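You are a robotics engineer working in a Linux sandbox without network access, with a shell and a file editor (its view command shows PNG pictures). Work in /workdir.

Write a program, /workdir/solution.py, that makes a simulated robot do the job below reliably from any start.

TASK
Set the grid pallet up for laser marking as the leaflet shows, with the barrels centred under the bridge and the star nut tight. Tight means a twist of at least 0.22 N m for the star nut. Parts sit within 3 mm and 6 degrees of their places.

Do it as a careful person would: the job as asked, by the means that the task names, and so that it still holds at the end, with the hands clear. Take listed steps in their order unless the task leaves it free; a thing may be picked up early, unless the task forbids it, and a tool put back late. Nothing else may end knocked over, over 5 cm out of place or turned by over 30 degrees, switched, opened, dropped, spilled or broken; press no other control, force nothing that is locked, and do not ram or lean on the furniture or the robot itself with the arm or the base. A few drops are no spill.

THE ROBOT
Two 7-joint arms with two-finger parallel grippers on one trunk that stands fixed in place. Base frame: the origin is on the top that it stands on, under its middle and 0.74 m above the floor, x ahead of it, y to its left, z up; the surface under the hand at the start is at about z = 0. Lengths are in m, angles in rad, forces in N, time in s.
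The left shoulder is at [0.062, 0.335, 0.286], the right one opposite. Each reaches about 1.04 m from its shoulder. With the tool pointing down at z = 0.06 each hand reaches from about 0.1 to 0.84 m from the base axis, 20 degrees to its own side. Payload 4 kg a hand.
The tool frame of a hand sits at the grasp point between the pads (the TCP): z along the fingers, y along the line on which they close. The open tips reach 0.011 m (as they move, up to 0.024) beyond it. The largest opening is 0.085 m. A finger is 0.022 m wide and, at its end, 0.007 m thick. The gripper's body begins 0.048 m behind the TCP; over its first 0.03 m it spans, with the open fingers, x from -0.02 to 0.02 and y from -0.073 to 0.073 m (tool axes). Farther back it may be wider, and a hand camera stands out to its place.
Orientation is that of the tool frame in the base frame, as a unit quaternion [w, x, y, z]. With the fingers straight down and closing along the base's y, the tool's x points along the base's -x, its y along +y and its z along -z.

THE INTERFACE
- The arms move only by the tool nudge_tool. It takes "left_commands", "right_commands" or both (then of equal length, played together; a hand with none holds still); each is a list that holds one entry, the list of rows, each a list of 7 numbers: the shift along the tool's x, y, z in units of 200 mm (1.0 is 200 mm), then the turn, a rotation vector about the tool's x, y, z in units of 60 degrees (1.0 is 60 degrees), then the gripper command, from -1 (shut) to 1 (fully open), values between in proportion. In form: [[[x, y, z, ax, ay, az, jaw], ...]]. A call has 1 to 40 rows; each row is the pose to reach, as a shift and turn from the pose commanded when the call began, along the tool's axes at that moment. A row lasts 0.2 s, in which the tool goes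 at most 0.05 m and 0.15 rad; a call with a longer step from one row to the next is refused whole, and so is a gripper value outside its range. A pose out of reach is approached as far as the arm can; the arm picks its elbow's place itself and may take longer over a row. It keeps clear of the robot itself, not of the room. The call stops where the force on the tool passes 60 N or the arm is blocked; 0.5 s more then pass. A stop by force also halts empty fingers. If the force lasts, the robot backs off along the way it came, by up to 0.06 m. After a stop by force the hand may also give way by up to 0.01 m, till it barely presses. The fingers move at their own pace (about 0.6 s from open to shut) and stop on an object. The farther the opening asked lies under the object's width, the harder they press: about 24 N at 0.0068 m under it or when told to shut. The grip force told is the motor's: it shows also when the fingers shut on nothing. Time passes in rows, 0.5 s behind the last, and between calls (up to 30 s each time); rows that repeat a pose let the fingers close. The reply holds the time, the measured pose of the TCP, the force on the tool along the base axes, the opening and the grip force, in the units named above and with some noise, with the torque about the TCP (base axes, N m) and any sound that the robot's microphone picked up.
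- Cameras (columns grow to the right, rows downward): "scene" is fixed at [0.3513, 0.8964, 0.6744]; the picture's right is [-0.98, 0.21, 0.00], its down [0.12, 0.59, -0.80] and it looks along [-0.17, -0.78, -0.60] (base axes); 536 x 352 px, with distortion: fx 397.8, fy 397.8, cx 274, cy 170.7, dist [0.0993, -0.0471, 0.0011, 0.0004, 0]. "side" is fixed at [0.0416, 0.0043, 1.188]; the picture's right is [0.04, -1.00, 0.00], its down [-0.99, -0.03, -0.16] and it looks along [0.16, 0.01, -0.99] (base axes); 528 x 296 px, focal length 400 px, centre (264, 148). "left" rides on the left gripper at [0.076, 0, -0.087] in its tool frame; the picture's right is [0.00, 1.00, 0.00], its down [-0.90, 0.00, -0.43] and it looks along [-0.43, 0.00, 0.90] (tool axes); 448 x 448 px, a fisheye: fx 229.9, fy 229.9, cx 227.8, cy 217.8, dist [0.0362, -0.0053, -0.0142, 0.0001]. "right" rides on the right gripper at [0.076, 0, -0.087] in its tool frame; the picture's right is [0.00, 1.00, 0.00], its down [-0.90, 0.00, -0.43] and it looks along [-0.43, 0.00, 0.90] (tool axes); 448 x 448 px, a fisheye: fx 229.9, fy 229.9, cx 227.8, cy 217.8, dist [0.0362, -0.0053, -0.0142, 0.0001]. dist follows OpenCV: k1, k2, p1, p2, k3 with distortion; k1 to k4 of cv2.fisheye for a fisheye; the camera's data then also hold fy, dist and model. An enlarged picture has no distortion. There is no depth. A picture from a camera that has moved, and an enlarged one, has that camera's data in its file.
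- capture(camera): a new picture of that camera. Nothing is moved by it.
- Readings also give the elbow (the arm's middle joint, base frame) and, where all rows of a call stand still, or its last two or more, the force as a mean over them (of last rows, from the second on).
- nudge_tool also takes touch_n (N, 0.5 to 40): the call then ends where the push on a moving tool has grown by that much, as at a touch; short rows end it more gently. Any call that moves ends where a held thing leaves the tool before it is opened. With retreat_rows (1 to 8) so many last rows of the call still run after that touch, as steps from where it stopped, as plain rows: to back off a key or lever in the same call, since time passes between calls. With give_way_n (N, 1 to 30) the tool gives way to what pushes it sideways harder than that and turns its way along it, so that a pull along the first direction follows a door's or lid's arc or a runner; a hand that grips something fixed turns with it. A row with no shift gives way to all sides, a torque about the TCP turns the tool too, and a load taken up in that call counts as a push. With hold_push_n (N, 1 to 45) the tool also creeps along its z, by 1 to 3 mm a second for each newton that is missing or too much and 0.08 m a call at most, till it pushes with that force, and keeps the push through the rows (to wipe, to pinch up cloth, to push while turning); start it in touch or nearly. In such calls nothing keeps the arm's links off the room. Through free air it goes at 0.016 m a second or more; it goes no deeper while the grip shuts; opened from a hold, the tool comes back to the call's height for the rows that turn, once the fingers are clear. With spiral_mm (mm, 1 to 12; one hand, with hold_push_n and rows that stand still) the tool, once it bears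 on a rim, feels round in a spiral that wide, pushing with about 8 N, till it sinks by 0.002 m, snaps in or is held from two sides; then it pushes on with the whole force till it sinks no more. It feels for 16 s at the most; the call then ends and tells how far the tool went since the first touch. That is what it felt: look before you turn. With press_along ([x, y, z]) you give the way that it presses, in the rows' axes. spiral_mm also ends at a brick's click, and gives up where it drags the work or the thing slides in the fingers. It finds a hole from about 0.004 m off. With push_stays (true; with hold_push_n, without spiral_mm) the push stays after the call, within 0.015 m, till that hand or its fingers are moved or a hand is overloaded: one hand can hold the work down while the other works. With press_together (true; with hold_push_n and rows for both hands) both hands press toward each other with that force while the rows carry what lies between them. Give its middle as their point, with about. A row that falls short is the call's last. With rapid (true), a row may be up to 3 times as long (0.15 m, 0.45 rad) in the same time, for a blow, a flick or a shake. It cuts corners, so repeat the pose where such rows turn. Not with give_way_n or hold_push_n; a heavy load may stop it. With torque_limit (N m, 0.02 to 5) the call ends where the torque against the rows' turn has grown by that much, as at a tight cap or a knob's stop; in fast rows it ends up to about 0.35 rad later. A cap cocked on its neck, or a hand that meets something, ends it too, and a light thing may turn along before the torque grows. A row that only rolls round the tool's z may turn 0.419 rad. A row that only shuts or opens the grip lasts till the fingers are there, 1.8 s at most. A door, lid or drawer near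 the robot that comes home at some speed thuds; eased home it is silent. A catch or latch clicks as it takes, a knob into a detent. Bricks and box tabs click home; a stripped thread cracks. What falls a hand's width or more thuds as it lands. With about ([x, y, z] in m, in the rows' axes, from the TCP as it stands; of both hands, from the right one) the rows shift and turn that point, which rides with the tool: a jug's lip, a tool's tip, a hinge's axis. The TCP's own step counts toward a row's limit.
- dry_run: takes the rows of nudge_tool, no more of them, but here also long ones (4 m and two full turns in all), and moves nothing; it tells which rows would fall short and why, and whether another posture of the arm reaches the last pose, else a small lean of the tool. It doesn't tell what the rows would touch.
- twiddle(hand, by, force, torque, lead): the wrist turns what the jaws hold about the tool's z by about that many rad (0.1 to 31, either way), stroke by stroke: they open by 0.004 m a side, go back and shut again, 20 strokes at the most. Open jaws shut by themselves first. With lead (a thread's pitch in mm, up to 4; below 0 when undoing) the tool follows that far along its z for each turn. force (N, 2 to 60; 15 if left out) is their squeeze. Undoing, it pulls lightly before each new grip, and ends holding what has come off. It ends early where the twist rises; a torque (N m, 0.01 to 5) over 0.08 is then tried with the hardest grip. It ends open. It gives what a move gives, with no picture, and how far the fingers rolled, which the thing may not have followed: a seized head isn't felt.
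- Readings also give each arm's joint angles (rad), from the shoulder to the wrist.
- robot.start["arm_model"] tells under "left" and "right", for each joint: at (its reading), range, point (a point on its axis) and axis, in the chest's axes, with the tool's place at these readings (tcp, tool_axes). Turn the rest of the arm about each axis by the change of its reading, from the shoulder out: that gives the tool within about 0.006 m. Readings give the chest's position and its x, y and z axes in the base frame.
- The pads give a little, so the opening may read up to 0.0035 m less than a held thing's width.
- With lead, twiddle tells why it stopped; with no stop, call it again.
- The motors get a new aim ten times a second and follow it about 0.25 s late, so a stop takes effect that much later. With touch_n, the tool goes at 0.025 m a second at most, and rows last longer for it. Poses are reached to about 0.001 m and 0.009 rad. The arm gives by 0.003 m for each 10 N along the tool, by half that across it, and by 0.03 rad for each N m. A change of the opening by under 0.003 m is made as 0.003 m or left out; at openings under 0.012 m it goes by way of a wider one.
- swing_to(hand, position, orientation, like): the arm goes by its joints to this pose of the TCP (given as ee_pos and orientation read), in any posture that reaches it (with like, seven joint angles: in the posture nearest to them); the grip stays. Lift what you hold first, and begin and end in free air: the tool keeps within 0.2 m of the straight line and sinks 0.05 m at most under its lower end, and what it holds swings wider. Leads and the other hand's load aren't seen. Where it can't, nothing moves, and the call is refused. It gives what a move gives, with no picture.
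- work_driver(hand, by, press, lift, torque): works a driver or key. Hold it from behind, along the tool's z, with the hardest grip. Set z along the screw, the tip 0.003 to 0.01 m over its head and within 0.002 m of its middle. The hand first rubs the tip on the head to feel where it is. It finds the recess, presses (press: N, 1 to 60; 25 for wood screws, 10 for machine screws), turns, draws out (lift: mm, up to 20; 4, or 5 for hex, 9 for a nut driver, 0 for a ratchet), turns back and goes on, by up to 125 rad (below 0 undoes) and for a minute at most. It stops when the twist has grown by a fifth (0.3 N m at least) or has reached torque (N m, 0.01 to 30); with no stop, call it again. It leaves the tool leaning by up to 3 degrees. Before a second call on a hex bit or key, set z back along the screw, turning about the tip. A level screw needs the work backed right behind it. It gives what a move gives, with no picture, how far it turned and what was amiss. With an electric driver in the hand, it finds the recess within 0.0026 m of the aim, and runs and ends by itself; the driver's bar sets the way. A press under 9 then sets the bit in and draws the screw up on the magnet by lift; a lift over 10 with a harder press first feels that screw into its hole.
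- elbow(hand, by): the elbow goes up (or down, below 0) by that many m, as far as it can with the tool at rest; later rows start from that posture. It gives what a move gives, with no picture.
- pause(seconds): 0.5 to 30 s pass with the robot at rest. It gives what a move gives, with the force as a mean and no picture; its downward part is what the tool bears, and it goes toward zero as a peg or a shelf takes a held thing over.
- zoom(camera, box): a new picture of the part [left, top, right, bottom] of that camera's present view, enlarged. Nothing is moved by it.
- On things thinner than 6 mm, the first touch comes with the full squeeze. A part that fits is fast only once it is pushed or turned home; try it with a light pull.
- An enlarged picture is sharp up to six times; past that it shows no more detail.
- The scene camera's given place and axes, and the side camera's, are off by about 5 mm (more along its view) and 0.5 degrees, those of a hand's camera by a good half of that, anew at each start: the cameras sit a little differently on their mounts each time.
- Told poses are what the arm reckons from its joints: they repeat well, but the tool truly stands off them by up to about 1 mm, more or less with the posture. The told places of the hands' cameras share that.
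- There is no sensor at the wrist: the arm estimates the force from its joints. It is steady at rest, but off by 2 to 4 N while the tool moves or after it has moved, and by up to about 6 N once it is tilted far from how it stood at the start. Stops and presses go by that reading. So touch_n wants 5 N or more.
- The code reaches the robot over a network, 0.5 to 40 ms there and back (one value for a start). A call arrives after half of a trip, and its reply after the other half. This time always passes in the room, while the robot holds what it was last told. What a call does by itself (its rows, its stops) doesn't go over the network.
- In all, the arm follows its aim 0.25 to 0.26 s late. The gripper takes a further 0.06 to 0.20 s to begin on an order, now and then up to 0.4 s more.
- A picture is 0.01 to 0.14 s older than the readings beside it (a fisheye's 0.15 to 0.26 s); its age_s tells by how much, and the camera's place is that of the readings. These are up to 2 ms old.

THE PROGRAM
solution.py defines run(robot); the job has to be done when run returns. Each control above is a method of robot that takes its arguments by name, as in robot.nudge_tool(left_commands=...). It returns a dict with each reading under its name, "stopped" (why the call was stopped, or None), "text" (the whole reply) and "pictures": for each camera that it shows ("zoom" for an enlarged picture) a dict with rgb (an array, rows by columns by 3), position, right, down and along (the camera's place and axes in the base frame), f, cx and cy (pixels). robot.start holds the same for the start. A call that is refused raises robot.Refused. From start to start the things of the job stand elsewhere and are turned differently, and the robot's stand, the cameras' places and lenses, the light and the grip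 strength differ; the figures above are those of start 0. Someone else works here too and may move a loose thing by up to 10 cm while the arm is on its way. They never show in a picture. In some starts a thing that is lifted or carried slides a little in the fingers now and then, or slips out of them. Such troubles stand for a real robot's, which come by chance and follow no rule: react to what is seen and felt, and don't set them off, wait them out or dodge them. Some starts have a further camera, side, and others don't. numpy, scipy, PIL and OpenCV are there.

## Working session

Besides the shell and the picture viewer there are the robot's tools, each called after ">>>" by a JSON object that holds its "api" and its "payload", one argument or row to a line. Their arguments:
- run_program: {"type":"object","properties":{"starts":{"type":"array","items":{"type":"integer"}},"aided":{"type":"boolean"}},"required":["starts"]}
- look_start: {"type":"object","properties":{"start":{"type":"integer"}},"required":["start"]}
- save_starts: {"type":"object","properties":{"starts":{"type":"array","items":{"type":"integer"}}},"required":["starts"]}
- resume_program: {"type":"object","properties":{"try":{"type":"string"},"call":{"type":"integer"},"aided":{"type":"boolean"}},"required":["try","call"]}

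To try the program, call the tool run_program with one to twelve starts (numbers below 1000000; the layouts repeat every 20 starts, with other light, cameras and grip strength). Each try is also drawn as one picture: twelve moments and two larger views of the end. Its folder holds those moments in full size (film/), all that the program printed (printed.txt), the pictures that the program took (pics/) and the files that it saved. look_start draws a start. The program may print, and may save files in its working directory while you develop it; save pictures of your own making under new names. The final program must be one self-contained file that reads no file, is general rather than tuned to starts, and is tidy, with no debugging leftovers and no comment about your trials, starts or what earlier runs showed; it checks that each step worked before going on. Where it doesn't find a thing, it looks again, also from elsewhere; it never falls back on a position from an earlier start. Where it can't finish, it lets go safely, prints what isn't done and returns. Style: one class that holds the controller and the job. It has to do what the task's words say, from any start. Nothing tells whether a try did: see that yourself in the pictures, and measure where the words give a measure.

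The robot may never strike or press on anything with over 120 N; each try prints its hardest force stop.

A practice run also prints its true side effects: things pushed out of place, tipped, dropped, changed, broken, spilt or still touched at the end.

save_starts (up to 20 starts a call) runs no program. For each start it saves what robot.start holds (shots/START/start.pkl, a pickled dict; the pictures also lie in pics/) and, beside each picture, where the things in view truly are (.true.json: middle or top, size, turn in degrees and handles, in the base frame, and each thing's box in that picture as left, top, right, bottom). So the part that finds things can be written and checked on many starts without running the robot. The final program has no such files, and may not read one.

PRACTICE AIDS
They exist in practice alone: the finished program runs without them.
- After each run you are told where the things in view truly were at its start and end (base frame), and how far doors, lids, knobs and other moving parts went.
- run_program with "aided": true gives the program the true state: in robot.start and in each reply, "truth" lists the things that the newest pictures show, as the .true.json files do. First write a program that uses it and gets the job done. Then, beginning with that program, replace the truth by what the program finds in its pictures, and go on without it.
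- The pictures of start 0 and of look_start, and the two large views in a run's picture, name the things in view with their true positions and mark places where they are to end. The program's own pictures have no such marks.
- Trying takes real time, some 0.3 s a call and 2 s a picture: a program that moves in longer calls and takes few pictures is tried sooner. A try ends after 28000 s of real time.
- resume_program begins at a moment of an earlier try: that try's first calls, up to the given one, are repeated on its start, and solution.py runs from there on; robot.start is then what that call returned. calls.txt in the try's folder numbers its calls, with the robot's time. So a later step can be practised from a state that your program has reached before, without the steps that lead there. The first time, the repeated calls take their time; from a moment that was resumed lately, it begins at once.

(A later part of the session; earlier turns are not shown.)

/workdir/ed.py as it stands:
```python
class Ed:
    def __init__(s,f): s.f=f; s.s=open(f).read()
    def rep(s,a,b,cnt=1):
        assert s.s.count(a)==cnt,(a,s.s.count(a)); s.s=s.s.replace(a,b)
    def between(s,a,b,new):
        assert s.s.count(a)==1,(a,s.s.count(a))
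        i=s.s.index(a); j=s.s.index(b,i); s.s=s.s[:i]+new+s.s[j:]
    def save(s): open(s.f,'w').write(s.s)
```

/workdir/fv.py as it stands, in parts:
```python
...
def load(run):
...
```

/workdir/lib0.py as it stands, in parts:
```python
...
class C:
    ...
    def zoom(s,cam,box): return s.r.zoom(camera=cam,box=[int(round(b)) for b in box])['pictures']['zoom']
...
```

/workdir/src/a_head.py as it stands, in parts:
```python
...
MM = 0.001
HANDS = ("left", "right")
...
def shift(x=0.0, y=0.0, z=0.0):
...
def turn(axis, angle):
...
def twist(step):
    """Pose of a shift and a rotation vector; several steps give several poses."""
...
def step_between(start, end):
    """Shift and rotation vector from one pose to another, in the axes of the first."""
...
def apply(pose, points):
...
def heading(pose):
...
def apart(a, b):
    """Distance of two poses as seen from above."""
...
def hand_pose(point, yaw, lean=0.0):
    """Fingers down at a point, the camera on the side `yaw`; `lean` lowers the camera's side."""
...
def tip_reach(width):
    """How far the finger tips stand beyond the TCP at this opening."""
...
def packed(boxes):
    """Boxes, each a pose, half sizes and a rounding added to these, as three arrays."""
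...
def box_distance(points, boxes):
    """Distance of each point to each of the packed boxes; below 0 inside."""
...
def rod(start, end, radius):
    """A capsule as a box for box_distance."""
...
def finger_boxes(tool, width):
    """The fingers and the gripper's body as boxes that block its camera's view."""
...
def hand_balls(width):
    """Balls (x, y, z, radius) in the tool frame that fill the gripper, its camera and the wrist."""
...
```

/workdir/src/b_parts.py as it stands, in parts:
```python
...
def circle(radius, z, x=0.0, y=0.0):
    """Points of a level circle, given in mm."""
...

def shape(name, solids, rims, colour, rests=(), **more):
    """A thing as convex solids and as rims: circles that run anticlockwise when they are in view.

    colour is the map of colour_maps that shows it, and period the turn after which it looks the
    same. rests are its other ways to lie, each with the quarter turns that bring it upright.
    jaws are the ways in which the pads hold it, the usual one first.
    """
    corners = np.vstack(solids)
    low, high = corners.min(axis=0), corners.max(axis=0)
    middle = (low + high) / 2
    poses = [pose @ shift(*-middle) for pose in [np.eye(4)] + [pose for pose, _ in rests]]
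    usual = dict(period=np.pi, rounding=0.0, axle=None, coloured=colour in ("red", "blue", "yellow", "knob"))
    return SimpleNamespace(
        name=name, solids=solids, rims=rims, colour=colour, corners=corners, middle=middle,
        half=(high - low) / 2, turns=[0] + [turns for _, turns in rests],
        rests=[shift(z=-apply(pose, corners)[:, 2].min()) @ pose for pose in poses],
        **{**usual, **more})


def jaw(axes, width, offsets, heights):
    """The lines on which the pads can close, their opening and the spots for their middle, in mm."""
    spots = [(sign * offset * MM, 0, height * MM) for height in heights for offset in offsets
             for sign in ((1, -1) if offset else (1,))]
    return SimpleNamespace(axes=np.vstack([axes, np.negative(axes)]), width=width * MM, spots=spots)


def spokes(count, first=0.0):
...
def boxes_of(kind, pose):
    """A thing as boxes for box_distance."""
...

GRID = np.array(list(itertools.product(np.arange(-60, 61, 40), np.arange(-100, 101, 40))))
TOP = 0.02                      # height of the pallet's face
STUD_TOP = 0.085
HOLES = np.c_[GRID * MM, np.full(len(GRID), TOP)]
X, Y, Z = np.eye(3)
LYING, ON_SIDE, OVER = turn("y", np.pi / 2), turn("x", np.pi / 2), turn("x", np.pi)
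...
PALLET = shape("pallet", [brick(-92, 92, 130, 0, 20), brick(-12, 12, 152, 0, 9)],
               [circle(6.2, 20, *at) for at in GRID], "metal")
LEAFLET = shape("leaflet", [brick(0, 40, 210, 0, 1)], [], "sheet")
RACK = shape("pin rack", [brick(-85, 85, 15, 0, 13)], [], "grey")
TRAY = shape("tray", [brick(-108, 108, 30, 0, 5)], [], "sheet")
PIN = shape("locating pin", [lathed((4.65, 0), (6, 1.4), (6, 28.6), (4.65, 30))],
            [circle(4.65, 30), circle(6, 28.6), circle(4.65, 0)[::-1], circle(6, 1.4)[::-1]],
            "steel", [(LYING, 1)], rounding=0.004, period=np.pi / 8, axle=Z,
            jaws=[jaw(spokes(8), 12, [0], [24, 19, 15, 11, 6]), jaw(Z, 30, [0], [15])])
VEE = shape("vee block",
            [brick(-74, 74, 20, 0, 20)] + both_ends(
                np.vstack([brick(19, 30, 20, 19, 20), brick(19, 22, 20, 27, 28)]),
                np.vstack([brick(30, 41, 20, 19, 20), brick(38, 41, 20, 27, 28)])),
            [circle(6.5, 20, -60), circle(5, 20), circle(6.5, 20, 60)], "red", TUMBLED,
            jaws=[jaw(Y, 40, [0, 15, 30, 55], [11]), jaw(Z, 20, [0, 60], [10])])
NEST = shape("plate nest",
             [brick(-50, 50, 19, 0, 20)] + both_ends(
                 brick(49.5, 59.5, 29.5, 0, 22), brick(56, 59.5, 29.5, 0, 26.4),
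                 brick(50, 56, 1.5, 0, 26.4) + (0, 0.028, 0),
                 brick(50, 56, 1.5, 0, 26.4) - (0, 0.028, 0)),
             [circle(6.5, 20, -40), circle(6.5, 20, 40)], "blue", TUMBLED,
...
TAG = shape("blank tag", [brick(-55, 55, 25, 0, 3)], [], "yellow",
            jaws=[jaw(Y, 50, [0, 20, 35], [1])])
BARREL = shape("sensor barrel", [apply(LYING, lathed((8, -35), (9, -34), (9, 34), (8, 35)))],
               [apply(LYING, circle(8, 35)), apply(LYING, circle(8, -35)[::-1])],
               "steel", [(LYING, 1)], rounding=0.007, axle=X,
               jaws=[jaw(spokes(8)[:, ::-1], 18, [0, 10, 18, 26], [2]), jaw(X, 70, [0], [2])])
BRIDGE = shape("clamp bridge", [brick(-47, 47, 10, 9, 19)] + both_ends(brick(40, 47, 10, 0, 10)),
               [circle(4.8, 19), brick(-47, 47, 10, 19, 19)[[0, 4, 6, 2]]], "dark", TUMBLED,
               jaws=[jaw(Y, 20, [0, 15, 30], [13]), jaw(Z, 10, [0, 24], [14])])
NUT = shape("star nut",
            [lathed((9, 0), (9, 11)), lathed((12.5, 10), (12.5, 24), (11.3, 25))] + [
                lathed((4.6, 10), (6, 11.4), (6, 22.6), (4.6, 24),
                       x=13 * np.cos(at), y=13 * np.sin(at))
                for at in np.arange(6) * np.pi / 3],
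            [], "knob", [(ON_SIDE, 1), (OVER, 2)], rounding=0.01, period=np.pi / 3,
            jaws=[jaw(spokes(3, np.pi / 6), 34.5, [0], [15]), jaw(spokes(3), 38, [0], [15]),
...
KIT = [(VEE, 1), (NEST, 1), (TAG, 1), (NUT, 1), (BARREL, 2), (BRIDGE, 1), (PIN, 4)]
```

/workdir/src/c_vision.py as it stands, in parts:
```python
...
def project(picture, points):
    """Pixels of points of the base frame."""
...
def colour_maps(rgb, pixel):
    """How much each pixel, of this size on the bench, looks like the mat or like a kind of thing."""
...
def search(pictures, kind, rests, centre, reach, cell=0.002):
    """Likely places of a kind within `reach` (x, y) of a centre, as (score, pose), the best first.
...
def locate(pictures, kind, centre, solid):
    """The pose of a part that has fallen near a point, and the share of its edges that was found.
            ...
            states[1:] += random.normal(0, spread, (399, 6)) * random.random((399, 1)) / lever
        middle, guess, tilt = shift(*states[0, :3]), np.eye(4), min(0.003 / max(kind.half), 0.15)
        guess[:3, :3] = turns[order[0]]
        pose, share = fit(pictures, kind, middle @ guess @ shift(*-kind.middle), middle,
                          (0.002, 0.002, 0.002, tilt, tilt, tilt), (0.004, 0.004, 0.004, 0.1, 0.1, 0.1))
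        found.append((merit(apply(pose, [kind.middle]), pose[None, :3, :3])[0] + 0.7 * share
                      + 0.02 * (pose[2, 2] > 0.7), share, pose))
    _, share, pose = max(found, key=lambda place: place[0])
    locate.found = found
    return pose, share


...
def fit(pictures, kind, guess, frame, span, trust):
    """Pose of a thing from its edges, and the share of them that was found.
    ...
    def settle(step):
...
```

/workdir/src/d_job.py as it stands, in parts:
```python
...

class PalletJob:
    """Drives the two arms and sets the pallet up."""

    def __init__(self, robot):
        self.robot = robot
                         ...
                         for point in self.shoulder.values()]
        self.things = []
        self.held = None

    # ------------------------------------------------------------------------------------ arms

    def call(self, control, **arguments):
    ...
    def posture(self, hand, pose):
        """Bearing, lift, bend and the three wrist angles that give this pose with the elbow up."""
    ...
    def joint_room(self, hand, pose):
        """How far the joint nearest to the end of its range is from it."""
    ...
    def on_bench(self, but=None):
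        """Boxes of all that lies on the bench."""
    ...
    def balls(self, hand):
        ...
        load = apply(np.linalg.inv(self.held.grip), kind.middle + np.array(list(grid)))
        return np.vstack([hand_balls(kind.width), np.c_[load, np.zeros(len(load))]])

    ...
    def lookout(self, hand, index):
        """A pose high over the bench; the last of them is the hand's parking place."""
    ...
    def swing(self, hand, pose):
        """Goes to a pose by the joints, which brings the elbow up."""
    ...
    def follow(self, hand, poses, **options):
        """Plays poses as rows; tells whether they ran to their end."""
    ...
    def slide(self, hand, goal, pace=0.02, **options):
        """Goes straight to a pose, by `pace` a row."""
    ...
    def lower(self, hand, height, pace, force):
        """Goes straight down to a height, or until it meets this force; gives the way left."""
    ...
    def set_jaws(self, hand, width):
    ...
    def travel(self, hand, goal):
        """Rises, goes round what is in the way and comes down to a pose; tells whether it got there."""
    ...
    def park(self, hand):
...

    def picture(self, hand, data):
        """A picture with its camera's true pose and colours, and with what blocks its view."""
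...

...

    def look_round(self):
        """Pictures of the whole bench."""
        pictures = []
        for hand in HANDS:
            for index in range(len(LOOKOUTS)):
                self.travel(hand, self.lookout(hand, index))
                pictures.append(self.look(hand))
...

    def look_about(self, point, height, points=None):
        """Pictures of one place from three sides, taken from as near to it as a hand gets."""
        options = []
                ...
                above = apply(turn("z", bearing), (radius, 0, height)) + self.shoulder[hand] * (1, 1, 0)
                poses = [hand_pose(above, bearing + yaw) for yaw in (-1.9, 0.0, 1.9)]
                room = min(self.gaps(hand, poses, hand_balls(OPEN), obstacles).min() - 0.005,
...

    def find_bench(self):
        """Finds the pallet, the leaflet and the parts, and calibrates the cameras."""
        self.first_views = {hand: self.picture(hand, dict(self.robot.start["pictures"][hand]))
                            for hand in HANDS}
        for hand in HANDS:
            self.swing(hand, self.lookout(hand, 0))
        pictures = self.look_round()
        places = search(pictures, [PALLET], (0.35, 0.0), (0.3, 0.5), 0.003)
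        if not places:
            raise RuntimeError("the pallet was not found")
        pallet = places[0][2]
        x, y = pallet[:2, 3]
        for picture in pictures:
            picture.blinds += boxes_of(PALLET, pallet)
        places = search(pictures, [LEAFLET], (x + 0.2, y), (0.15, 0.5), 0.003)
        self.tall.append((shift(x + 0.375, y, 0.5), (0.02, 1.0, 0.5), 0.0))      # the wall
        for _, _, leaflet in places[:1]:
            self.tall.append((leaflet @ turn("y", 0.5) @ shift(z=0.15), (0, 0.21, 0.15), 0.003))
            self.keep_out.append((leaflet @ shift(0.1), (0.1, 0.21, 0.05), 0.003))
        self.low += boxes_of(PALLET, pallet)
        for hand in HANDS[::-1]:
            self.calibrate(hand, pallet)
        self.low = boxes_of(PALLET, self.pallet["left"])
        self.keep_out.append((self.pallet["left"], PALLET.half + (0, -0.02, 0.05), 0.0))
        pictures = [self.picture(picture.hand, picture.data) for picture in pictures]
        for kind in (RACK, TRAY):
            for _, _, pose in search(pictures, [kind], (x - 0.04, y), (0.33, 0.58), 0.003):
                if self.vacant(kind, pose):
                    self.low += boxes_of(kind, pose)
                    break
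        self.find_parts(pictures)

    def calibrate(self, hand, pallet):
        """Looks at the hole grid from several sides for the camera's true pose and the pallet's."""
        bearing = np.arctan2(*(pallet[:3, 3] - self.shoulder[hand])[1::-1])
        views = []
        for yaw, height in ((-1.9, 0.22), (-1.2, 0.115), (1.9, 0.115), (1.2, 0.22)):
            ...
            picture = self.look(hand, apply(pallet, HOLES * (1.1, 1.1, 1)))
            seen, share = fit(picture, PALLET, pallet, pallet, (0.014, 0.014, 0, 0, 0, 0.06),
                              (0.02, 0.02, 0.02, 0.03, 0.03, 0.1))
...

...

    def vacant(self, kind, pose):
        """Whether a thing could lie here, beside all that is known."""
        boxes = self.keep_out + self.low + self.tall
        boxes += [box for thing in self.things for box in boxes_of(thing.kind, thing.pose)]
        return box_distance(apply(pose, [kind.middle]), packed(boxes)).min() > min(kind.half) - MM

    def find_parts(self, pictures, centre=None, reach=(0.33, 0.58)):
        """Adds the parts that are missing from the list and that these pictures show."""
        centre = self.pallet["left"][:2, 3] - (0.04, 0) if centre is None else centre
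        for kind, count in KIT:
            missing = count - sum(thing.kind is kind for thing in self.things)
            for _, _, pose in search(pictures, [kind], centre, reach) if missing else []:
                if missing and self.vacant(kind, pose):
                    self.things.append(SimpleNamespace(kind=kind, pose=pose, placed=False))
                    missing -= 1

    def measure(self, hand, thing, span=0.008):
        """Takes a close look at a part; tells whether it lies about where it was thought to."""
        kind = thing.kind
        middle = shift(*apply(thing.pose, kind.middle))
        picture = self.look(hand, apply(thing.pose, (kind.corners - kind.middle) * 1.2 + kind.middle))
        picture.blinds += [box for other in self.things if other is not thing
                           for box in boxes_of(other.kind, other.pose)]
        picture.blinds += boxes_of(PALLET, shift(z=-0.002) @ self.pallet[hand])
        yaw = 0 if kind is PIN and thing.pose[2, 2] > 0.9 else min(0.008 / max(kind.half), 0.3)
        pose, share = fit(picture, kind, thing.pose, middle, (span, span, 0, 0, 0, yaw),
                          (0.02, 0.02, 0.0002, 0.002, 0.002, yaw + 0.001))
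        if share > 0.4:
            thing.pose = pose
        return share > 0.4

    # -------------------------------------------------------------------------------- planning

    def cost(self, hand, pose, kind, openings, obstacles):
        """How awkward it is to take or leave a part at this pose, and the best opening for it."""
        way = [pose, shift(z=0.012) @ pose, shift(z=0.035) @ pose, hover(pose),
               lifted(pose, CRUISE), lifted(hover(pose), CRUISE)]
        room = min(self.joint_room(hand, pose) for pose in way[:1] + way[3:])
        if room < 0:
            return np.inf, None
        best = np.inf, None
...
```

```bash
cd /workdir && grep -n -E "floors|offsets|width=" solution.py | head -30; cat fv.py; cat ld.py; cat vt.py | head -40; python3 - <<'E'
import json
d=json.load(open('shots/0/pics/000_scene.true.json')) if __import__('os').path.exists('shots/0/pics/000_scene.true.json') else None
import glob; print(glob.glob('shots/0/*')+glob.glob('shots/0/*/*'))
E
```

```text
152:    tips at one of the `floors` above its underside, at one of the `offsets` along it.
156:    usual = dict(rests=[np.eye(4)], period=np.pi, rounding=0.0, offsets=[0.0],
169:def either_way(*offsets):
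170:    return [0.0] + [sign * offset for offset in offsets for sign in (1, -1)]
186:            "steel", width=0.012, floors=[0.018], rounding=0.004, period=np.pi / 8,
192:            [circle(6.5, 20, -60), circle(5, 20), circle(6.5, 20, 60)], "red", width=0.04,
193:            floors=[0.005, 0.013], offsets=either_way(0.015, 0.03))
199:             [circle(6.5, 20, -40), circle(6.5, 20, 40)], "blue", width=0.038,
200:             floors=[0.005, 0.013], offsets=either_way(0.02))
201:TAG = shape("blank tag", [brick(-55, 55, 25, 0, 3)], [], "yellow", width=0.05, floors=[-0.005],
205:               "steel", width=0.018, floors=[0.005], offsets=either_way(0.01, 0.018),
208:               [circle(4.8, 19), brick(-47, 47, 10, 19, 19)[[0, 4, 6, 2]]], "dark", width=0.02,
209:               floors=[0.007, 0.013], offsets=either_way(0.015, 0.03))
215:            [], "yellow", width=0.0345, floors=[0.009], rounding=0.01, period=np.pi / 3)
427:            offsets = np.arange(-window, window + 0.01, 0.25)
428:            profile = strength(pixels[:, None] + offsets[:, None] * normals[:, None],
430:            peak = (profile * np.exp(-0.5 * (offsets / (1.5 * window)) ** 2)).argmax(axis=1)
431:            height, miss = profile[np.arange(len(peak)), peak], offsets[peak]
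884:        floors, offsets = kind.floors, kind.offsets
887:            floors, offsets = [0.0], either_way(0.008)
888:        for yaw, lean, offset, floor in itertools.product(yaws, LEANS, offsets, floors):
892:            yield 3 * abs(lean) + 40 * abs(offset) + 150 * (floor - floors[0]), tool
1123:np.set_printoptions(precision=1,suppress=True,linewidth=200)
# view fits: python3 fv.py run cols scale idx...
exec(open('vt.py').read())
def load(run):
    return pickle.load(open(glob.glob('runs/%s*/fits.pkl'%run)[0],'rb'))
KS={k.name:k for k in [k for k,_ in KIT]+[PALLET]}
def pic_of(F):
    d=F['data']; rgb=np.float32(d['rgb']*F['gain'])
    return SimpleNamespace(rgb=rgb,pose=F['pose'],f=d['f'],cx=d['cx'],cy=d['cy'],fisheye=d['dist'] if d.get('model')=='fisheye' else None,maps=colour_maps(rgb,F["pose"][2,3]/d["f"]),blinds=F['blinds'],data=d,hand=F['hand'])
if __name__=='__main__':
    FF=load(sys.argv[1]); s=float(sys.argv[3])
    tile([draw(pic_of(FF[int(i)]),KS[FF[int(i)]['kind']],FF[int(i)]['P'],'%s %.2f'%(i,FF[int(i)]['share']),s) for i in sys.argv[4:]],int(sys.argv[2]))
exec(open('vt.py').read())
import json
def ldpic(f,width=0.085,tall=True):
    d=json.load(open(f.replace('.png','.json'))); d=d.get('camera',d) if isinstance(d.get('camera'),dict) else d
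    d['rgb']=np.array(Image.open(f).convert('RGB'))
    T=np.eye(4); T[:3]=np.c_[d['right'],d['down'],d['along'],d['position']]
    C=np.eye(4); C[:3]=np.c_[[0,1,0],[-.902,0,-.432],[-.432,0,.902],[.076,0,-.087]]
    d['tool']=T@np.linalg.inv(C); d['hand']='left' if 'left' in f else 'right'; d['width']=width
    p=mk(d)
    if tall: p.blinds+=[rod((0,0,0),(0,0,.05),.05),rod((0,0,.09),(-.16,0,.73),.025),(shift(-.012,0,.085),(.088,.03,.01),0.)]+[rod((.062,y,0),(.062,y,.286),.052) for y in (.335,-.335)]
    return p
import pickle,glob,time,sys
exec(open('src/a_head.py').read()+open('src/b_parts.py').read()+open('src/c_vision.py').read())
from PIL import Image
from ortho import tile
np.set_printoptions(precision=2,suppress=True,linewidth=170)
def mk(p,C=np.eye(4),gain=1):
    T=np.eye(4); T[:3]=np.c_[p['right'],p['down'],p['along'],p['position']]
    rgb=np.float32(p['rgb']*gain)
    return SimpleNamespace(rgb=rgb,pose=T@C,f=p['f'],cx=p['cx'],cy=p['cy'],fisheye=p['dist'] if p.get('model')=='fisheye' else None,tool=p['tool'],width=p.get('width',0.085),maps=colour_maps(rgb,T[2,3]/p["f"]),hand=p['hand'],blinds=finger_boxes(p['tool'],p.get('width',0.085)))
def draw(pic,kind,pose,txt='',s=1):
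    im=cv2.resize(np.uint8(np.clip(pic.rgb,0,255)),None,fx=s,fy=s,interpolation=cv2.INTER_CUBIC)
    pts,n=outline(pic,kind,pose)
    for q in project(pic,apply(pose,pts)): cv2.circle(im,tuple(np.int32(((q+0.5)*s-0.5)*16)),10,(255,0,255),-1,cv2.LINE_AA,4)
    cv2.putText(im,txt,(3,14),0,0.5,(255,255,0)); return im
def calib(pics,pal):
    obs=[]
    H=np.c_[GRID*MM,np.full(24,TOP)]
    for p in pics:
        T,sh=fit(p,PALLET,pal,pal,(0.014,0.014,0,0,0,0.06),(0.02,0.02,0.02,0.03,0.03,0.1))
        obs.append((p,apply(np.linalg.inv(p.pose)@T,H),sh))
    def res(x):
        P=apply(shift(x[6],x[7])@turn('z',x[8]),H); out=[]
        for p,c,_ in obs:
            T=p.pose@twist(x[:6]); d=c@T[:3,:3].T
            out.append((T[:3,3]+d*((TOP-T[2,3])/d[:,2:])-P)[:,:2].ravel()/MM)
        return np.r_[np.concatenate(out),x[:3]/0.004,x[3:6]/0.006]
    s=least_squares(res,np.r_[np.zeros(6),pal[:2,3],0],x_scale=1e-3)
    p=pics[0]; g=np.median(colour_at(p,apply(pal,H+[0.02,0.02,0])),axis=0)
    return twist(s.x[:6]),s.x,s.fun.std(),[o[2] for o in obs],g.mean()/g
['shots/0/start.pkl', 'shots/0/pics', 'shots/0/pics/000_scene.png', 'shots/0/pics/000_left.json', 'shots/0/pics/000_left.png', 'shots/0/pics/000_side.true.json', 'shots/0/pics/000_scene.json', 'shots/0/pics/000_scene.true.json', 'shots/0/pics/000_right.true.json', 'shots/0/pics/000_right.png', 'shots/0/pics/000_left.true.json', 'shots/0/pics/000_side.json', 'shots/0/pics/000_right.json', 'shots/0/pics/000_side.png']
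```

```bash
cd /workdir && cp -r src src_v2 && python3 - <<'E'
from ed import Ed
b=Ed('src/b_parts.py')
b.between('def shape(','def jaw(','''def shape(name, solids, rims, colour, rests=(), period=np.pi, roll=2 * np.pi, **more):
    """A thing as convex solids and as rims: circles that run anticlockwise when they are in view.

    colour is the map of colour_maps that shows it; period and roll are the turns about z and x
    after which it looks the same. rests are its other ways to lie, each with the quarter turns that
    bring it upright. jaws are the ways in which the pads hold it, the usual one first, and stand
    is the height at which its holder bears it.
    """
    corners = np.vstack(solids)
    low, high = corners.min(axis=0), corners.max(axis=0)
    middle = (low + high) / 2
    poses = [pose @ shift(*-middle) for pose in [np.eye(4)] + [pose for pose, _ in rests]]
    same = [turn("z", yaw) @ turn("x", angle) for yaw in np.arange(0, 6.28, period)
            for angle in np.arange(0, 6.28, roll)]
    return SimpleNamespace(
        name=name, solids=solids, rims=rims, colour=colour, corners=corners, middle=middle,
        half=(high - low) / 2, period=period, same=shift(*middle) @ np.array(same) @ shift(*-middle),
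        rests=[shift(z=-apply(pose, corners)[:, 2].min()) @ pose for pose in poses],
        turns=[0] + [turns for _, turns in rests], coloured=colour in ("red", "blue", "yellow", "knob"),
        **{"rounding": 0.0, "axle": None, "stand": 0.0, **more})


''')
b.rep('''"steel", [(LYING, 1)], rounding=0.004, period=np.pi / 8, axle=Z,
            jaws=[jaw(spokes(8), 12, [0], [24, 19, 15, 11, 6]), jaw(Z, 30, [0], [15])])''','''"steel", [(LYING, 1)], np.pi / 8, np.pi, rounding=0.004, axle=Z,
            jaws=[jaw(spokes(8), 12, [0], [24, 18, 12, 6]), jaw(Z, 30, [0], [15])])''')
b.rep('''[], "yellow",
            jaws=[jaw(Y, 50, [0, 20, 35], [1])])''','''[], "yellow", roll=np.pi, stand=0.014,
            jaws=[jaw(Y, 50, [0, 20, 35], [1])])''')
b.rep('''"steel", [(LYING, 1)], rounding=0.007, axle=X,''','''"steel", [(LYING, 1)], roll=np.pi / 8, rounding=0.007, axle=X, stand=0.009,''')
b.rep('''[(ON_SIDE, 1), (OVER, 2)], rounding=0.01, period=np.pi / 3,''','''[(ON_SIDE, 1), (OVER, 2)], np.pi / 3, rounding=0.01,''')
b.rep('''

GRID = np''','''

def levelled(kind, pose, up):
    """A pose turned about the part's middle, by the least angle, so that a direction points up."""
    axis = np.cross(pose[:3, :3] @ up / np.linalg.norm(up), Z)
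    sine, middle = np.linalg.norm(axis) + 1e-12, apply(pose, kind.middle)
    return shift(*middle) @ twist([0, 0, 0, *axis * np.arcsin(sine) / sine]) @ shift(*-middle) @ pose


def bottom_of(kind, pose):
    return apply(pose, kind.corners)[:, 2].min()


def loose_part(kind, pose):
    """A part that lies at this pose: how far it is from upright, and whether it lies flat."""
    poses = pose @ kind.same
    match = poses[:, 2, :3] @ np.array(kind.rests)[:, 2, :3].T
    index, rest = np.unravel_index(match.argmax(), match.shape)
    pose, level = poses[index], levelled(kind, poses[index], kind.rests[rest][2, :3])
    change = (level - pose)[:3, :3] @ (np.diag(kind.half) if kind.axle is None else kind.axle * kind.half)
    flat = np.abs(change).max() < 0.002
    if flat:
        sink = min(np.subtract((0, TOP, kind.stand), bottom_of(kind, level)), key=abs)
        pose = shift(z=sink if abs(sink) < 0.003 else 0) @ level
    return SimpleNamespace(kind=kind, pose=pose, turns=kind.turns[rest], flat=flat, placed=False, sure=False)


GRID = np''')
b.save()
c=Ed('src/c_vision.py'); c.rep('    locate.found = found\n',''); c.save()
E
cat > /tmp/new_job.py <<'E'

# ----------------------------------------------------------------------------------------- job

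CRUISE = 0.16                   # height of the TCP on its way over the bench
OPEN = 0.085
LEANS = [0.0] + [sign * lean for lean in (0.12, 0.25, 0.4, 0.6, 0.7, 0.79, 0.87, 0.97) for sign in (1, -1)]
LOOKOUTS = [(0.0, 0.36), (-0.6, 0.42), (-1.15, 0.3), (1.1, 0.3)]    # outward bearing and radius
BENCH = (0.33, 0.58)            # how far from its middle things may lie


def hover(pose):
    """Where the hand stands to look at what it takes or has left at this pose."""
    return shift(z=0.035) @ pose @ shift(z=-0.04)


def lifted(pose, height):
    return shift(z=max(height - pose[2, 3], 0.0)) @ pose


def lean_of(pose):
    return np.arctan2(-pose[2, 0], -pose[2, 2])


def middle_of(thing):
    return apply(thing.pose, thing.kind.middle)


def around(kind, pose):
    """Points that frame a part at this pose."""
    return apply(pose, (kind.corners - kind.middle) * 1.2 + kind.middle)

E
python3 - <<'E'
import re
s=open('/workdir/src/d_job.py').read()
head=open('/tmp/new_job.py').read()
s=head+'\n'+s[s.index('class PalletJob:'):]
open('/workdir/src/d_job.py','w').write(s)
import sys; sys.path.insert(0,'/workdir')
from ed import Ed
d=Ed('/workdir/src/d_job.py')
d.rep('''        self.things = []
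        self.held = None
''','''        self.things = []
        self.held = None
        self.doubts = []            # places that were searched closely, with the kind sought
        self.shaken = False         # whether what lies on the pallet needs another look
''')
d.rep("hand_balls(kind.width), np.c_[load","hand_balls(self.held.width), np.c_[load")
d.between('    def picture(self','    def look_round(','''    def picture(self, hand, data, aim=None):
        """A picture with its camera's true pose and colours, and with what blocks its view."""
        pose = np.eye(4)
        pose[:3] = np.c_[data["right"], data["down"], data["along"], data["position"]]
        if "tool" not in data:
            data["tool"], data["width"] = self.tool(hand), self.readings[hand + "_width"]
        rgb = np.float32(data["rgb"] * self.gain[hand])
        distance = pose[2, 3] if aim is None else np.linalg.norm(aim - pose[:3, 3])
        return SimpleNamespace(
            hand=hand, data=data, rgb=rgb, maps=colour_maps(rgb, distance / data["f"]), f=data["f"],
            cx=data["cx"], cy=data["cy"], fisheye=data["dist"] if data.get("model") == "fisheye" else None,
            pose=pose @ self.correction[hand],
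            blinds=finger_boxes(data["tool"], data["width"]) + self.tall)

    def look(self, hand, points=None):
        """A picture of the hand's camera, enlarged round the points if there are any."""
        self.call("pause", seconds=0.5)
        if points is None:
            return self.picture(hand, dict(self.robot.capture(camera=hand)["pictures"][hand]))
        view = self.first_views[hand]
        pixels = project(view, apply(view.data["tool"] @ np.linalg.inv(self.tool(hand)), points))
        size = np.array(view.rgb.shape[1::-1]) - 1
        low, high = np.clip(pixels.min(axis=0), 0, size), np.clip(pixels.max(axis=0), 0, size)
        half = np.clip(max(high - low) / 2 + 8, 38, 150)
        middle = np.clip((low + high) / 2, half, size - half)
        box = [int(value) for value in (*(middle - half), *(middle + half))]
        data = dict(self.robot.zoom(camera=hand, box=box)["pictures"]["zoom"])
        return self.picture(hand, data, points.mean(axis=0))

    def screened(self, pictures, point, but=None):
        """The pictures, with the known things near a point added to what blocks their view."""
        boxes = self.on_bench(but)
        near = box_distance(np.array([point]), packed(boxes))[0] < 0.12
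        boxes = [(shift(z=-0.0015) @ pose, *size) for pose, *size in itertools.compress(boxes, near)]
        return [SimpleNamespace(**{**vars(picture), "blinds": picture.blinds + boxes})
                for picture in pictures]

''')
d.rep('''        pictures = []
        for hand in HANDS:
            for index''','''        pictures = []
        for hand in HANDS:
            self.opening[hand] = OPEN
            for index''')
d.rep("poses = [hand_pose(above, bearing + yaw) for yaw in (-1.9, 0.0, 1.9)]","poses = [hand_pose(above, bearing + yaw) @ shift(0.03) for yaw in (-1.9, 0.0, 1.9)]")
d.between('    def find_bench(','    def calibrate(','''    def find_bench(self):
        """Finds the pallet, the leaflet and the parts, and calibrates the cameras."""
        self.first_views = {hand: self.picture(hand, dict(self.robot.start["pictures"][hand]))
                            for hand in HANDS}
        for hand in HANDS:
            self.swing(hand, self.lookout(hand, 0))
        pictures = self.look_round()
        places = search(pictures, PALLET, PALLET.rests, (0.35, 0.0), (0.3, 0.5), 0.003)
        if not places:
            raise RuntimeError("the pallet was not found")
        pallet = places[0][1]
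        x, y = pallet[:2, 3]
        self.centre = x - 0.04, y
        for picture in pictures:
            picture.blinds += boxes_of(PALLET, pallet)
        self.tall.append((shift(x + 0.375, y, 0.5), (0.02, 1.0, 0.5), 0.0))      # the wall
        for _, leaflet in search(pictures, LEAFLET, [np.eye(4)], (x + 0.2, y), (0.15, 0.5), 0.003)[:1]:
            self.tall.append((leaflet @ turn("y", 0.5) @ shift(z=0.15), (0, 0.21, 0.15), 0.003))
            self.keep_out.append((leaflet @ shift(0.1), (0.1, 0.21, 0.05), 0.003))
        self.low += boxes_of(PALLET, pallet)
        for hand in HANDS[::-1]:
            self.calibrate(hand, pallet)
        self.low = boxes_of(PALLET, self.pallet["left"])
        pictures = [self.picture(picture.hand, picture.data) for picture in pictures]
        for kind in (RACK, TRAY):
            for _, pose in search(pictures, kind, kind.rests, self.centre, BENCH, 0.003):
                if self.vacant(kind, pose):
                    self.low += boxes_of(kind, pose)
                    break
        for kind, count in KIT:
            for _, pose in search(pictures, kind, [shift(z=kind.stand) @ kind.rests[0]], self.centre, BENCH):
                if count and self.vacant(kind, pose):
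                    self.things.append(loose_part(kind, pose))
                    count -= 1

''')
d.rep("seen, share = fit(picture, PALLET, pallet, pallet,","seen, share = fit([picture], PALLET, pallet, pallet,")
d.s=d.s[:d.s.index('    def vacant(')]+'''    def vacant(self, kind, pose):
        """Whether a thing could rest here, beside or upon all that is known."""
        middle, bottom = apply(pose, kind.middle), bottom_of(kind, pose)
        free, borne = box_distance(np.array([middle, (*middle[:2], bottom)]),
                                   packed(self.keep_out + self.tall + self.on_bench())).min(axis=1)
        return free > min(kind.half) - 0.002 and (borne < 0.012 or bottom < kind.stand + 0.005)

    def identify(self, kind, point):
        """Looks closely at a place; gives the share of a part's edges seen there, and its pose."""
        size = np.linalg.norm(kind.half) + 0.01
        pictures = self.screened(self.look_about(point, 0.125, point + size * spokes(4)[:, [0, 1, 2]]
                                                 * np.array([1, -1])[:, None, None]), point)
        solid = packed([(shift(z=-0.001) @ pose, *size) for pose, *size in self.on_bench()])
        options = [locate(pictures, kind, point, solid)]
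        for hole in apply(self.pallet[pictures[0].hand], HOLES) if kind is PIN else []:
            if np.hypot(*(hole - point)[:2]) < 0.012:
                options.append(fit(pictures, PIN, shift(*hole) @ shift(z=-SOCKET), shift(*hole),
                                   np.zeros(6), np.repeat([0.0005, 0.01], 3)))
        pose, share = max(options, key=lambda option: option[1])
        return share, pose

    def seek(self, kind, pictures, centre, reach):
        """Goes through the likeliest places of a missing part in these pictures, and lists it."""
        rests = [shift(z=height) @ rest for rest in kind.rests for height in (0, 0.02, 0.04)]
        places = []
        for score, pose in search(pictures, kind, rests, centre, reach):
            point = apply(pose, kind.middle)
            if all(np.hypot(*(point - other)[:2]) > 0.02 for _, other in places) and self.vacant(kind, pose):
                doubts = sum(sought is kind and np.hypot(*(point - other)[:2]) < 0.02
                             for sought, other in self.doubts)
                places.append((score - 0.15 * doubts, point))
        best = 0.25, None
        for _, point in sorted(places, key=lambda place: -place[0])[:5]:
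            self.doubts.append((kind, point))
            best = max(best, self.identify(kind, point), key=lambda option: option[0])
            if best[0] > 0.45:
                break
        if best[1] is not None:
            self.things.insert(0, loose_part(kind, best[1]))
            self.things[0].sure = True

    def lose(self, thing, point):
        """Strikes a part from the list and looks for it round a point."""
        self.things = [other for other in self.things if other is not thing]
        self.seek(thing.kind, self.look_about(point, CRUISE), point[:2], (0.18, 0.18))

    def measure(self, thing, pictures, span=0.008):
        """Tells whether the pictures show a part about where it was thought to lie, and corrects that.

        Several views also tell its height and its tilt.
        """
        kind, middle = thing.kind, middle_of(thing)
        yaw = 0 if kind.axle is not None and abs(thing.pose[2, :3] @ kind.axle) > 0.9 else min(
            0.008 / max(kind.half), 0.3)
        height, tilt = (0.002, 0.02) if len(pictures) > 1 else (0.0002, 0.002)
        pose, share = fit(self.screened(pictures, middle, thing), kind, thing.pose, shift(*middle),
                          (span, span, 0, 0, 0, yaw), (0.02, 0.02, height, tilt, tilt, yaw + 0.001))
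        if share > 0.4:
            thing.pose = pose
        return share > 0.4

    def examine(self, thing):
        """Measures a part from three sides."""
        return self.measure(thing, self.look_about(middle_of(thing), CRUISE, around(thing.kind, thing.pose)))

    # -------------------------------------------------------------------------------- planning

    def cost(self, hand, pose, width, openings, obstacles):
        """How awkward it is to take or leave a part at this pose, and the best opening for it."""
        way = [pose, shift(z=0.012) @ pose, shift(z=0.035) @ pose, hover(pose),
               lifted(pose, CRUISE), lifted(hover(pose), CRUISE)]
        room = min(self.joint_room(hand, pose) for pose in way[:1] + way[3:])
        if room < 0 or pose[2, 3] + tip_reach(width) * pose[2, 2] - 0.011 * abs(pose[2, 0]) < 0.0005:
            return np.inf, None
        best, shut = (np.inf, None), self.gaps(hand, way[:1], hand_balls(width), obstacles)
        for rank, extra in enumerate(openings):
            opening = min(width + extra, OPEN)
            gaps = np.minimum(self.gaps(hand, way, hand_balls(opening), obstacles), shut)
            crowding = (np.clip(1 - gaps / 0.01, 0, 1) ** 2).sum() + 3000 * max(-gaps.min(), 0)
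            best = min(best, (crowding + 0.4 * rank, opening))
            if crowding < 0.4 or shut.min() < -0.005:
                break
        return best[0] + max(1 - room / 0.4, 0) ** 2, best[1]

    def grips(self, thing, jaws, leans):
        """Ways to hold a part: (cost for being lopsided, tool pose, that pose seen from the part, width)."""
        kind = thing.kind
        for rank, jaw in enumerate(jaws):
            spots = [spot for spot in jaw.spots if thing.turns or spot[2] == jaw.spots[0][2]]
            slopes = np.abs(jaw.axes @ thing.pose[2, :3])
            for axis in jaw.axes[slopes < min(slopes.min() + 0.05 + 0.4 * (not thing.turns and kind is PIN), 0.6)]:
                pose = levelled(kind, thing.pose, thing.pose[2, :3] - (axis @ thing.pose[2, :3]) * axis)
                from_part, (x, y, _) = np.linalg.inv(pose), pose[:3, :3] @ axis
                for spot, lean, (aside, higher) in itertools.product(spots, leans, SHIFTS):
                    point = apply(pose, spot) + aside * np.array([-y, x, 0])
                    point[2] = (max(point[2] - 0.006, 0.0008) + higher
                                + 0.006 * np.cos(lean) + 0.011 * abs(np.sin(lean)))
                    tool = hand_pose(point, np.arctan2(x, -y), lean) @ shift(z=0.006 - tip_reach(jaw.width))
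                    cost = 3 * abs(lean) + 40 * abs(spot[0]) + 150 * higher + 300 * abs(aside) + 0.5 * rank
                    yield cost, tool, from_part @ tool, jaw.width

    def best_release(self, hand, grip, width, goals, obstacles):
        """The cheapest of these poses to bring a part to that is held so: (cost, pose)."""
        poses = goals @ grip
        usable = np.flatnonzero((poses[:, 2, 2] < -0.55) & (np.abs(poses[:, 2, 1]) < 0.05))
        best = np.inf, None
        for index in usable[np.unique(poses[usable].round(3).reshape(-1, 16), True, axis=0)[1]]:
            pose = poses[index]
            cost = 0.1 * abs(self.posture(hand, pose)[5]) + abs(lean_of(pose))
            if cost < best[0]:
                cost += self.cost(hand, pose, width, (0.012, 0.006), obstacles)[0]
                best = min(best, (cost, goals[index]), key=lambda option: option[0])
        return best

    def plan(self, thing, goals, jaws, leans=LEANS):
        """The cheapest way to move a part to one of the goals, which are given for each hand."""
        obstacles = {hand: self.obstacles(hand, but=thing) for hand in HANDS}
        body = packed(boxes_of(thing.kind, np.eye(4)))
        best = SimpleNamespace(cost=HOPELESS)
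        for lopsided, pose, grip, width in sorted(self.grips(thing, jaws, leans), key=lambda grip: grip[0]):
            if lopsided > best.cost:
                break
            palm = hand_balls(width)[hand_balls(width)[:, 3] > 0.015]
            if (box_distance(apply(grip, palm[:, :3]), body).min(axis=1) < palm[:, 3]).any():
                continue
            for hand in HANDS:
                if not ((goals[hand] @ grip)[:, 2, 2] < -0.55).any():
                    continue
                cost, opening = self.cost(hand, pose, width, (0.02, 0.012, 0.006), obstacles[hand])
                away = step_between(self.tool(hand), hover(pose))
                cost += lopsided + 0.5 * min(np.linalg.norm(away[:3]), 0.6) + 0.1 * np.linalg.norm(away[3:])
                if cost < best.cost:
                    leaving, goal = self.best_release(hand, grip, width, goals[hand], obstacles[hand])
                    if cost + leaving < best.cost:
                        best = SimpleNamespace(cost=cost + leaving, hand=hand, pick=pose, grip=grip,
                                               width=width, opening=opening, goal=goal, step=None)
        return best

    def free_spots(self, hand, thing, turns):
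        """Poses on the bare mat near a part, so many quarter turns from upright, that are easy to get at."""
        kind = thing.kind
        points = np.array([(x, self.centre[1] + y, 0.015)
                           for x in np.arange(0.12, 0.53, 0.02) for y in np.arange(-0.46, 0.47, 0.02)])
        room = box_distance(points, self.obstacles(hand, but=thing)).min(axis=1) - max(kind.half)
        reach = np.abs(np.hypot(*(points - self.shoulder[hand])[:, :2].T) - 0.44)
        merit = (np.minimum(room, 0.06) - np.maximum(reach - 0.14, 0)
                 - 0.05 * np.hypot(*(points - middle_of(thing))[:, :2].T))
        return np.vstack([shift(*points[merit.argmax(), :2]) @ turn("z", yaw) @ rest @ kind.same
                          for rest, left in zip(kind.rests, kind.turns) if left == turns
                          for yaw in np.arange(0, 6.28, np.pi / 8)])

    def next_move(self, thing, step):
        """The plan that takes a part to its place, or else to the mat, nearer to upright if it can."""
        kind, options = thing.kind, []
        if thing.flat and not thing.turns:
            plan = self.plan(thing, {hand: self.pallet[hand] @ step.place @ kind.same for hand in HANDS},
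                             kind.jaws[:1], LEANS[:1] if kind is NUT else LEANS)
            plan.step = step
            options.append((plan.cost - 4, plan))
        for turns in range(max(thing.turns - 1, 0), thing.turns + 1):
            if not options or options[0][1].cost > 6:
                plan = self.plan(thing, {hand: self.free_spots(hand, thing, turns) for hand in HANDS}, kind.jaws)
                options.append((plan.cost + 6 * (turns == thing.turns > 0), plan))
        options = [option for option in options if option[1].cost < HOPELESS]
        if not options:
            raise RuntimeError(f"the {kind.name} lies where the fingers cannot get at it")
        return min(options, key=lambda option: option[0])[1]

    # -------------------------------------------------------------------------------- handling

    def holds(self, hand, width):
        return -0.005 < self.readings[hand + "_width"] - width < 0.003

    def take(self, thing, step):
        """Goes to a part, measures it and grips it; gives the plan for it, or None."""
        kind, measured = thing.kind, None
        sure, thing.sure = thing.sure, False
        for _ in range(5):
            plan = self.next_move(thing, step)
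            hand, above = plan.hand, hover(plan.pick)
            miss = step_between(self.tool(hand), above)
            if measured == hand and np.linalg.norm(miss[:3]) < 0.02 and np.linalg.norm(miss[3:]) < 0.4:
                break
            self.opening[hand] = min(plan.width + 0.03, OPEN)
            self.travel(hand, above)
            measured = hand
            if not self.measure(thing, [self.look(hand, around(kind, thing.pose))]) and not sure:
                self.lose(thing, middle_of(thing))
                return None
        self.opening[hand] = plan.opening
        top = apply(thing.pose, kind.corners)[:, 2].max()
        self.settle(hand, shift(z=np.clip(top - plan.pick[2, 3] + 0.034, 0.012, 0.06)) @ plan.pick, 0.0006)
        if self.lower(hand, plan.pick[2, 3], 0.003, 8) < 0.003:
            thing.grip, thing.width = plan.grip @ np.linalg.inv(plan.pick) @ self.tool(hand), plan.width
            self.set_jaws(hand, 0.0)
            if self.holds(hand, plan.width):
                self.held, thing.hand = thing, hand
                self.measure_grip(hand, lifted=False)
                return plan
            self.set_jaws(hand, plan.opening)
        self.slide(hand, shift(z=0.04) @ self.tool(hand))
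        self.lose(thing, middle_of(thing))
        return None

    def measure_grip(self, hand, lifted=True):
        """Sees how the held part sits in the fingers; once lifted, it may have slid and tilted."""
        tool, thing = self.tool(hand), self.held
        expected = tool @ np.linalg.inv(thing.grip)
        corners = around(thing.kind, expected)
        picture = self.look(hand, np.vstack([corners, corners - (0, 0, 0.008 * lifted)]))
        pads = shift(*apply(tool, (0, 0, tip_reach(thing.width) - 0.006))) @ turn("z", heading(tool))
        span, trust = (0.003, 0.002, 0, 0, 0, 0), (0.003, 0.002, 0.0001, 0.002, 0.002, 0.005)
        if lifted:
            span, trust = (0.004, 0.001, 0.008, 0, 0.15, 0), (0.0005, 0.001, 0.003, 0.002, 0.015, 0.005)
        pose, share = fit([picture], thing.kind, expected, pads, span, trust)
        if share > 0.3:
            thing.grip = np.linalg.inv(pose) @ tool

    def measure_goal(self, hand, goal):
        """Where a goal on the pallet is, by the holes that the camera sees round the held part."""
        pallet = self.pallet[hand]
        near = HOLES[np.hypot(*(apply(pallet, HOLES) - goal[:3, 3])[:, :2].T) < 0.07]
        picture = self.look(hand, apply(pallet, near))
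        picture.blinds += boxes_of(self.held.kind, self.tool(hand) @ np.linalg.inv(self.held.grip))
        picture.blinds += [box for thing in self.things if thing.placed
                           for box in boxes_of(thing.kind, thing.pose)]
        seen, share = fit([picture], PALLET, pallet, shift(*goal[:3, 3]), (0.002, 0.002, 0, 0, 0, 0),
                          (0.002, 0.002, 0.001, 0.003, 0.003, 0.01))
        return seen @ np.linalg.inv(pallet) @ goal if share > 0.3 else goal

    def set_down(self, hand, goal, step=None):
        """Carries the held part over a goal and lowers it by touch; tells whether it got there."""
        thing, rims = self.held, step.rims if step else []
        entry = max(rims, default=0.005)
        slack = 0.01 if thing.kind is NUT else min(rims, default=0.016) / 2
        self.slide(hand, shift(z=0.02) @ self.tool(hand), 0.008)
        if self.holds(hand, thing.width):
            self.travel(hand, shift(z=entry + 0.02) @ goal @ thing.grip)
        for _ in range(3):
            if not self.holds(hand, thing.width):
                break
            self.measure_grip(hand)
            seen = self.measure_goal(hand, goal) if step else goal
            seat = seen @ thing.grip
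            self.settle(hand, shift(z=entry + 0.006) @ seat, 0.0003 if step else 0.001)
            if not self.holds(hand, thing.width):
                break
            over = self.lower(hand, seat[2, 3] - 0.008, 0.002, 6) - 0.008
            if over > slack and all(abs(over - rim) > 0.005 for rim in rims):
                over = self.lower(hand, seat[2, 3] - 0.008, 0.002, 14) - 0.008
            elif over > slack:
                tool = self.tool(hand)
                self.follow(hand, [tool] * 2, hold_push_n=10, spiral_mm=3,
                            press_along=(-tool[2, :3]).tolist())
                over = self.lower(hand, seat[2, 3] - 0.008, 0.002, 6) - 0.008
            if over < slack:
                vars(thing).update(vars(loose_part(thing.kind, seen)))
                return self.holds(hand, thing.width)
            self.slide(hand, shift(z=entry + 0.02 - over) @ self.tool(hand), 0.005)
        return False

    def let_go(self, hand):
        """Opens the fingers as far as there is room, backs off and sees how the part lies."""
        tool, thing = self.tool(hand), self.held
        opening = self.cost(hand, tool, thing.width, (0.012, 0.006), self.obstacles(hand))[1]
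        self.set_jaws(hand, opening or thing.width + 0.006)
        self.held = None
        self.slide(hand, shift(z=0.035) @ tool, 0.01)
        self.opening[hand] = min(thing.width + 0.03, OPEN)
        self.slide(hand, hover(tool))
        if not (self.measure(thing, [self.look(hand, around(thing.kind, thing.pose))], 0.004)
                or self.examine(thing)):
            self.lose(thing, middle_of(thing))

    def lay_aside(self, hand):
        """Sets the held part down on the mat; tells whether it got there."""
        thing = self.held
        _, goal = self.best_release(hand, thing.grip, thing.width, self.free_spots(hand, thing, thing.turns),
                                    self.obstacles(hand))
        return goal is not None and self.set_down(hand, goal)

    def recover(self, hand, goal):
        """Looks for the part that has left the fingers: at its goal if that is near, else all round."""
        thing, tool = self.held, self.tool(hand)
        self.held, self.shaken = None, True
        self.slide(hand, lifted(tool, CRUISE))
        self.opening[hand] = OPEN
        vars(thing).update(vars(loose_part(thing.kind, goal)))
        if apart(tool @ np.linalg.inv(thing.grip), goal) > 0.04 or thing.kind is NUT or not self.examine(thing):
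            self.lose(thing, tool[:3, 3])

    def tighten(self, hand):
        """Screws the held nut down; tells whether its twist rose to the torque asked."""
        for _ in range(6):
            stop = self.call("twiddle", hand=hand, by=31, torque=0.33, lead=1.25)["stopped"]
            if stop and "torque" in stop:
                return True
        return False

    # ------------------------------------------------------------------------------- the steps

    def steps(self):
        """The leaflet's steps. rims are the heights over its place at which a part may catch."""
        blue, red = self.by_tint[:2], self.by_tint[-2:]
        vee, nest = (shift(*pair.mean(axis=0)) @ turn("z", np.arctan2(*(pair[1] - pair[0])[1::-1]))
                     for pair in (red, blue))
        stud = apply(self.pallet["left"], red.mean(axis=0))
        self.low.append(rod(stud, (*stud[:2], STUD_TOP - 0.004), 0.004))
        steps = [(PIN, shift(*hole) @ shift(z=-SOCKET), [SOCKET]) for hole in (*red, *blue)]
        steps += [(VEE, vee, [STUD_TOP - TOP, 0.018]), (NEST, nest, [0.018]),
                  (TAG, nest @ shift(z=0.022), [])]
        steps += [(BARREL, vee @ shift(x, 0, 0.033) @ turn("z", np.pi / 2), []) for x in (0.03, -0.03)]
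        steps += [(BRIDGE, vee @ shift(z=0.033), [STUD_TOP - TOP - 0.042]),
                  (NUT, vee @ shift(z=0.052), [STUD_TOP - TOP - 0.052])]
        return [SimpleNamespace(kind=kind, place=place, rims=rims, thing=None, tries=0)
                for kind, place, rims in steps]

    def sits(self, thing, step):
        """Whether a part lies well within what the job allows of its place."""
        miss = step_between(self.pallet["left"] @ step.place @ shift(*thing.kind.middle),
                            thing.pose @ shift(*thing.kind.middle))
        askew = abs(np.sin(heading(thing.pose) - heading(self.pallet["left"] @ step.place)))
        return (not thing.turns and np.linalg.norm(miss[:3]) < 0.0023
                and (askew < 0.07 or thing.kind.period < np.pi))

    def work_on(self, step):
        """Brings a step one move nearer to being done."""
        kind = step.kind
        loose = [thing for thing in self.things if thing.kind is kind and not thing.placed]
        if not loose:
            self.seek(kind, self.look_round(), self.centre, BENCH)
            return
        thing, tight = loose[0], kind is not NUT
        plan = None if tight and self.sits(thing, step) else self.take(thing, step)
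        if plan:
            hand = plan.hand
            if self.set_down(hand, plan.goal, plan.step):
                tight = tight or bool(plan.step) and self.tighten(hand)
            elif not (self.holds(hand, thing.width) and self.lay_aside(hand)):
                if self.holds(hand, thing.width):
                    raise RuntimeError(f"the {kind.name} cannot be set down")
                self.recover(hand, plan.goal)
            if self.held:
                self.let_go(hand)
        if tight and any(other is thing for other in self.things) and self.sits(thing, step):
            step.thing, thing.placed = thing, True

    def review(self, steps):
        """Looks again at the parts that merely lie in their places, and reopens the steps of strays."""
        steps = [step for step in steps if step.thing and step.kind in (TAG, BARREL, BRIDGE)]
        self.shaken = False
        if not steps:
            return
        points = np.vstack([around(step.kind, step.thing.pose) for step in steps])
        pictures = self.look_about((points.min(axis=0) + points.max(axis=0)) / 2, CRUISE, points)
        for step in steps:
            thing = step.thing
            if not (self.measure(thing, pictures) and self.sits(thing, step)):
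                if not (self.examine(thing) and self.sits(thing, step)):
                    step.thing, thing.placed = None, False
                    self.lose(thing, middle_of(thing))

    def run(self):
        steps = []
        try:
            self.find_bench()
            steps = self.steps()
            while not all(step.thing for step in steps):
                step = next(step for step in steps if not step.thing)
                step.tries += 1
                if step.tries > 12:
                    raise RuntimeError(f"the {step.kind.name} could not be put in its place")
                self.work_on(step)
                if self.shaken or step is steps[-3] and step.thing:
                    self.review(steps)
        except (RuntimeError, self.robot.Refused) as trouble:
            missing = [step.kind.name for step in steps if not step.thing]
            print(f"Not done: {trouble}. Still to be set up: {', '.join(missing) or 'everything'}.")
        self.withdraw()

    def withdraw(self):
        """Lets go of what is still held and takes the hands clear."""
        try:
            if self.held:
                hand = self.held.hand
                if not self.lay_aside(hand):
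                    self.lower(hand, 0.0, 0.005, 6)
                self.set_jaws(hand, self.held.width + 0.006)
                self.held = None
            for hand in HANDS:
                self.park(hand)
        except self.robot.Refused as trouble:
            print("The hands could not be taken clear:", trouble)


def run(robot):
    PalletJob(robot).run()
'''
d.rep('''BENCH = (0.33, 0.58)''','''SHIFTS = [(0, 0), (0, 0.003), (0, 0.006), (0.007, 0.001), (-0.007, 0.001)]     # of a grip: aside and up
HOPELESS = 30.0                 # the cost of a move that is not worth trying
BENCH = (0.33, 0.58)''')
d.rep('''        pictures = self.screened(self.look_about(point, 0.125, point + size * spokes(4)[:, [0, 1, 2]]
                                                 * np.array([1, -1])[:, None, None]), point)
''','''        pictures = self.screened(self.look_about(point, 0.125, point + circle(size / MM, 0)), point)
''')
d.save()
b=Ed('/workdir/src/b_parts.py'); b.rep("STUD_TOP = 0.085\n","STUD_TOP = 0.085\nSOCKET = 0.012                  # depth of its holes\n"); b.save()
E
```

```text
(no output)
```

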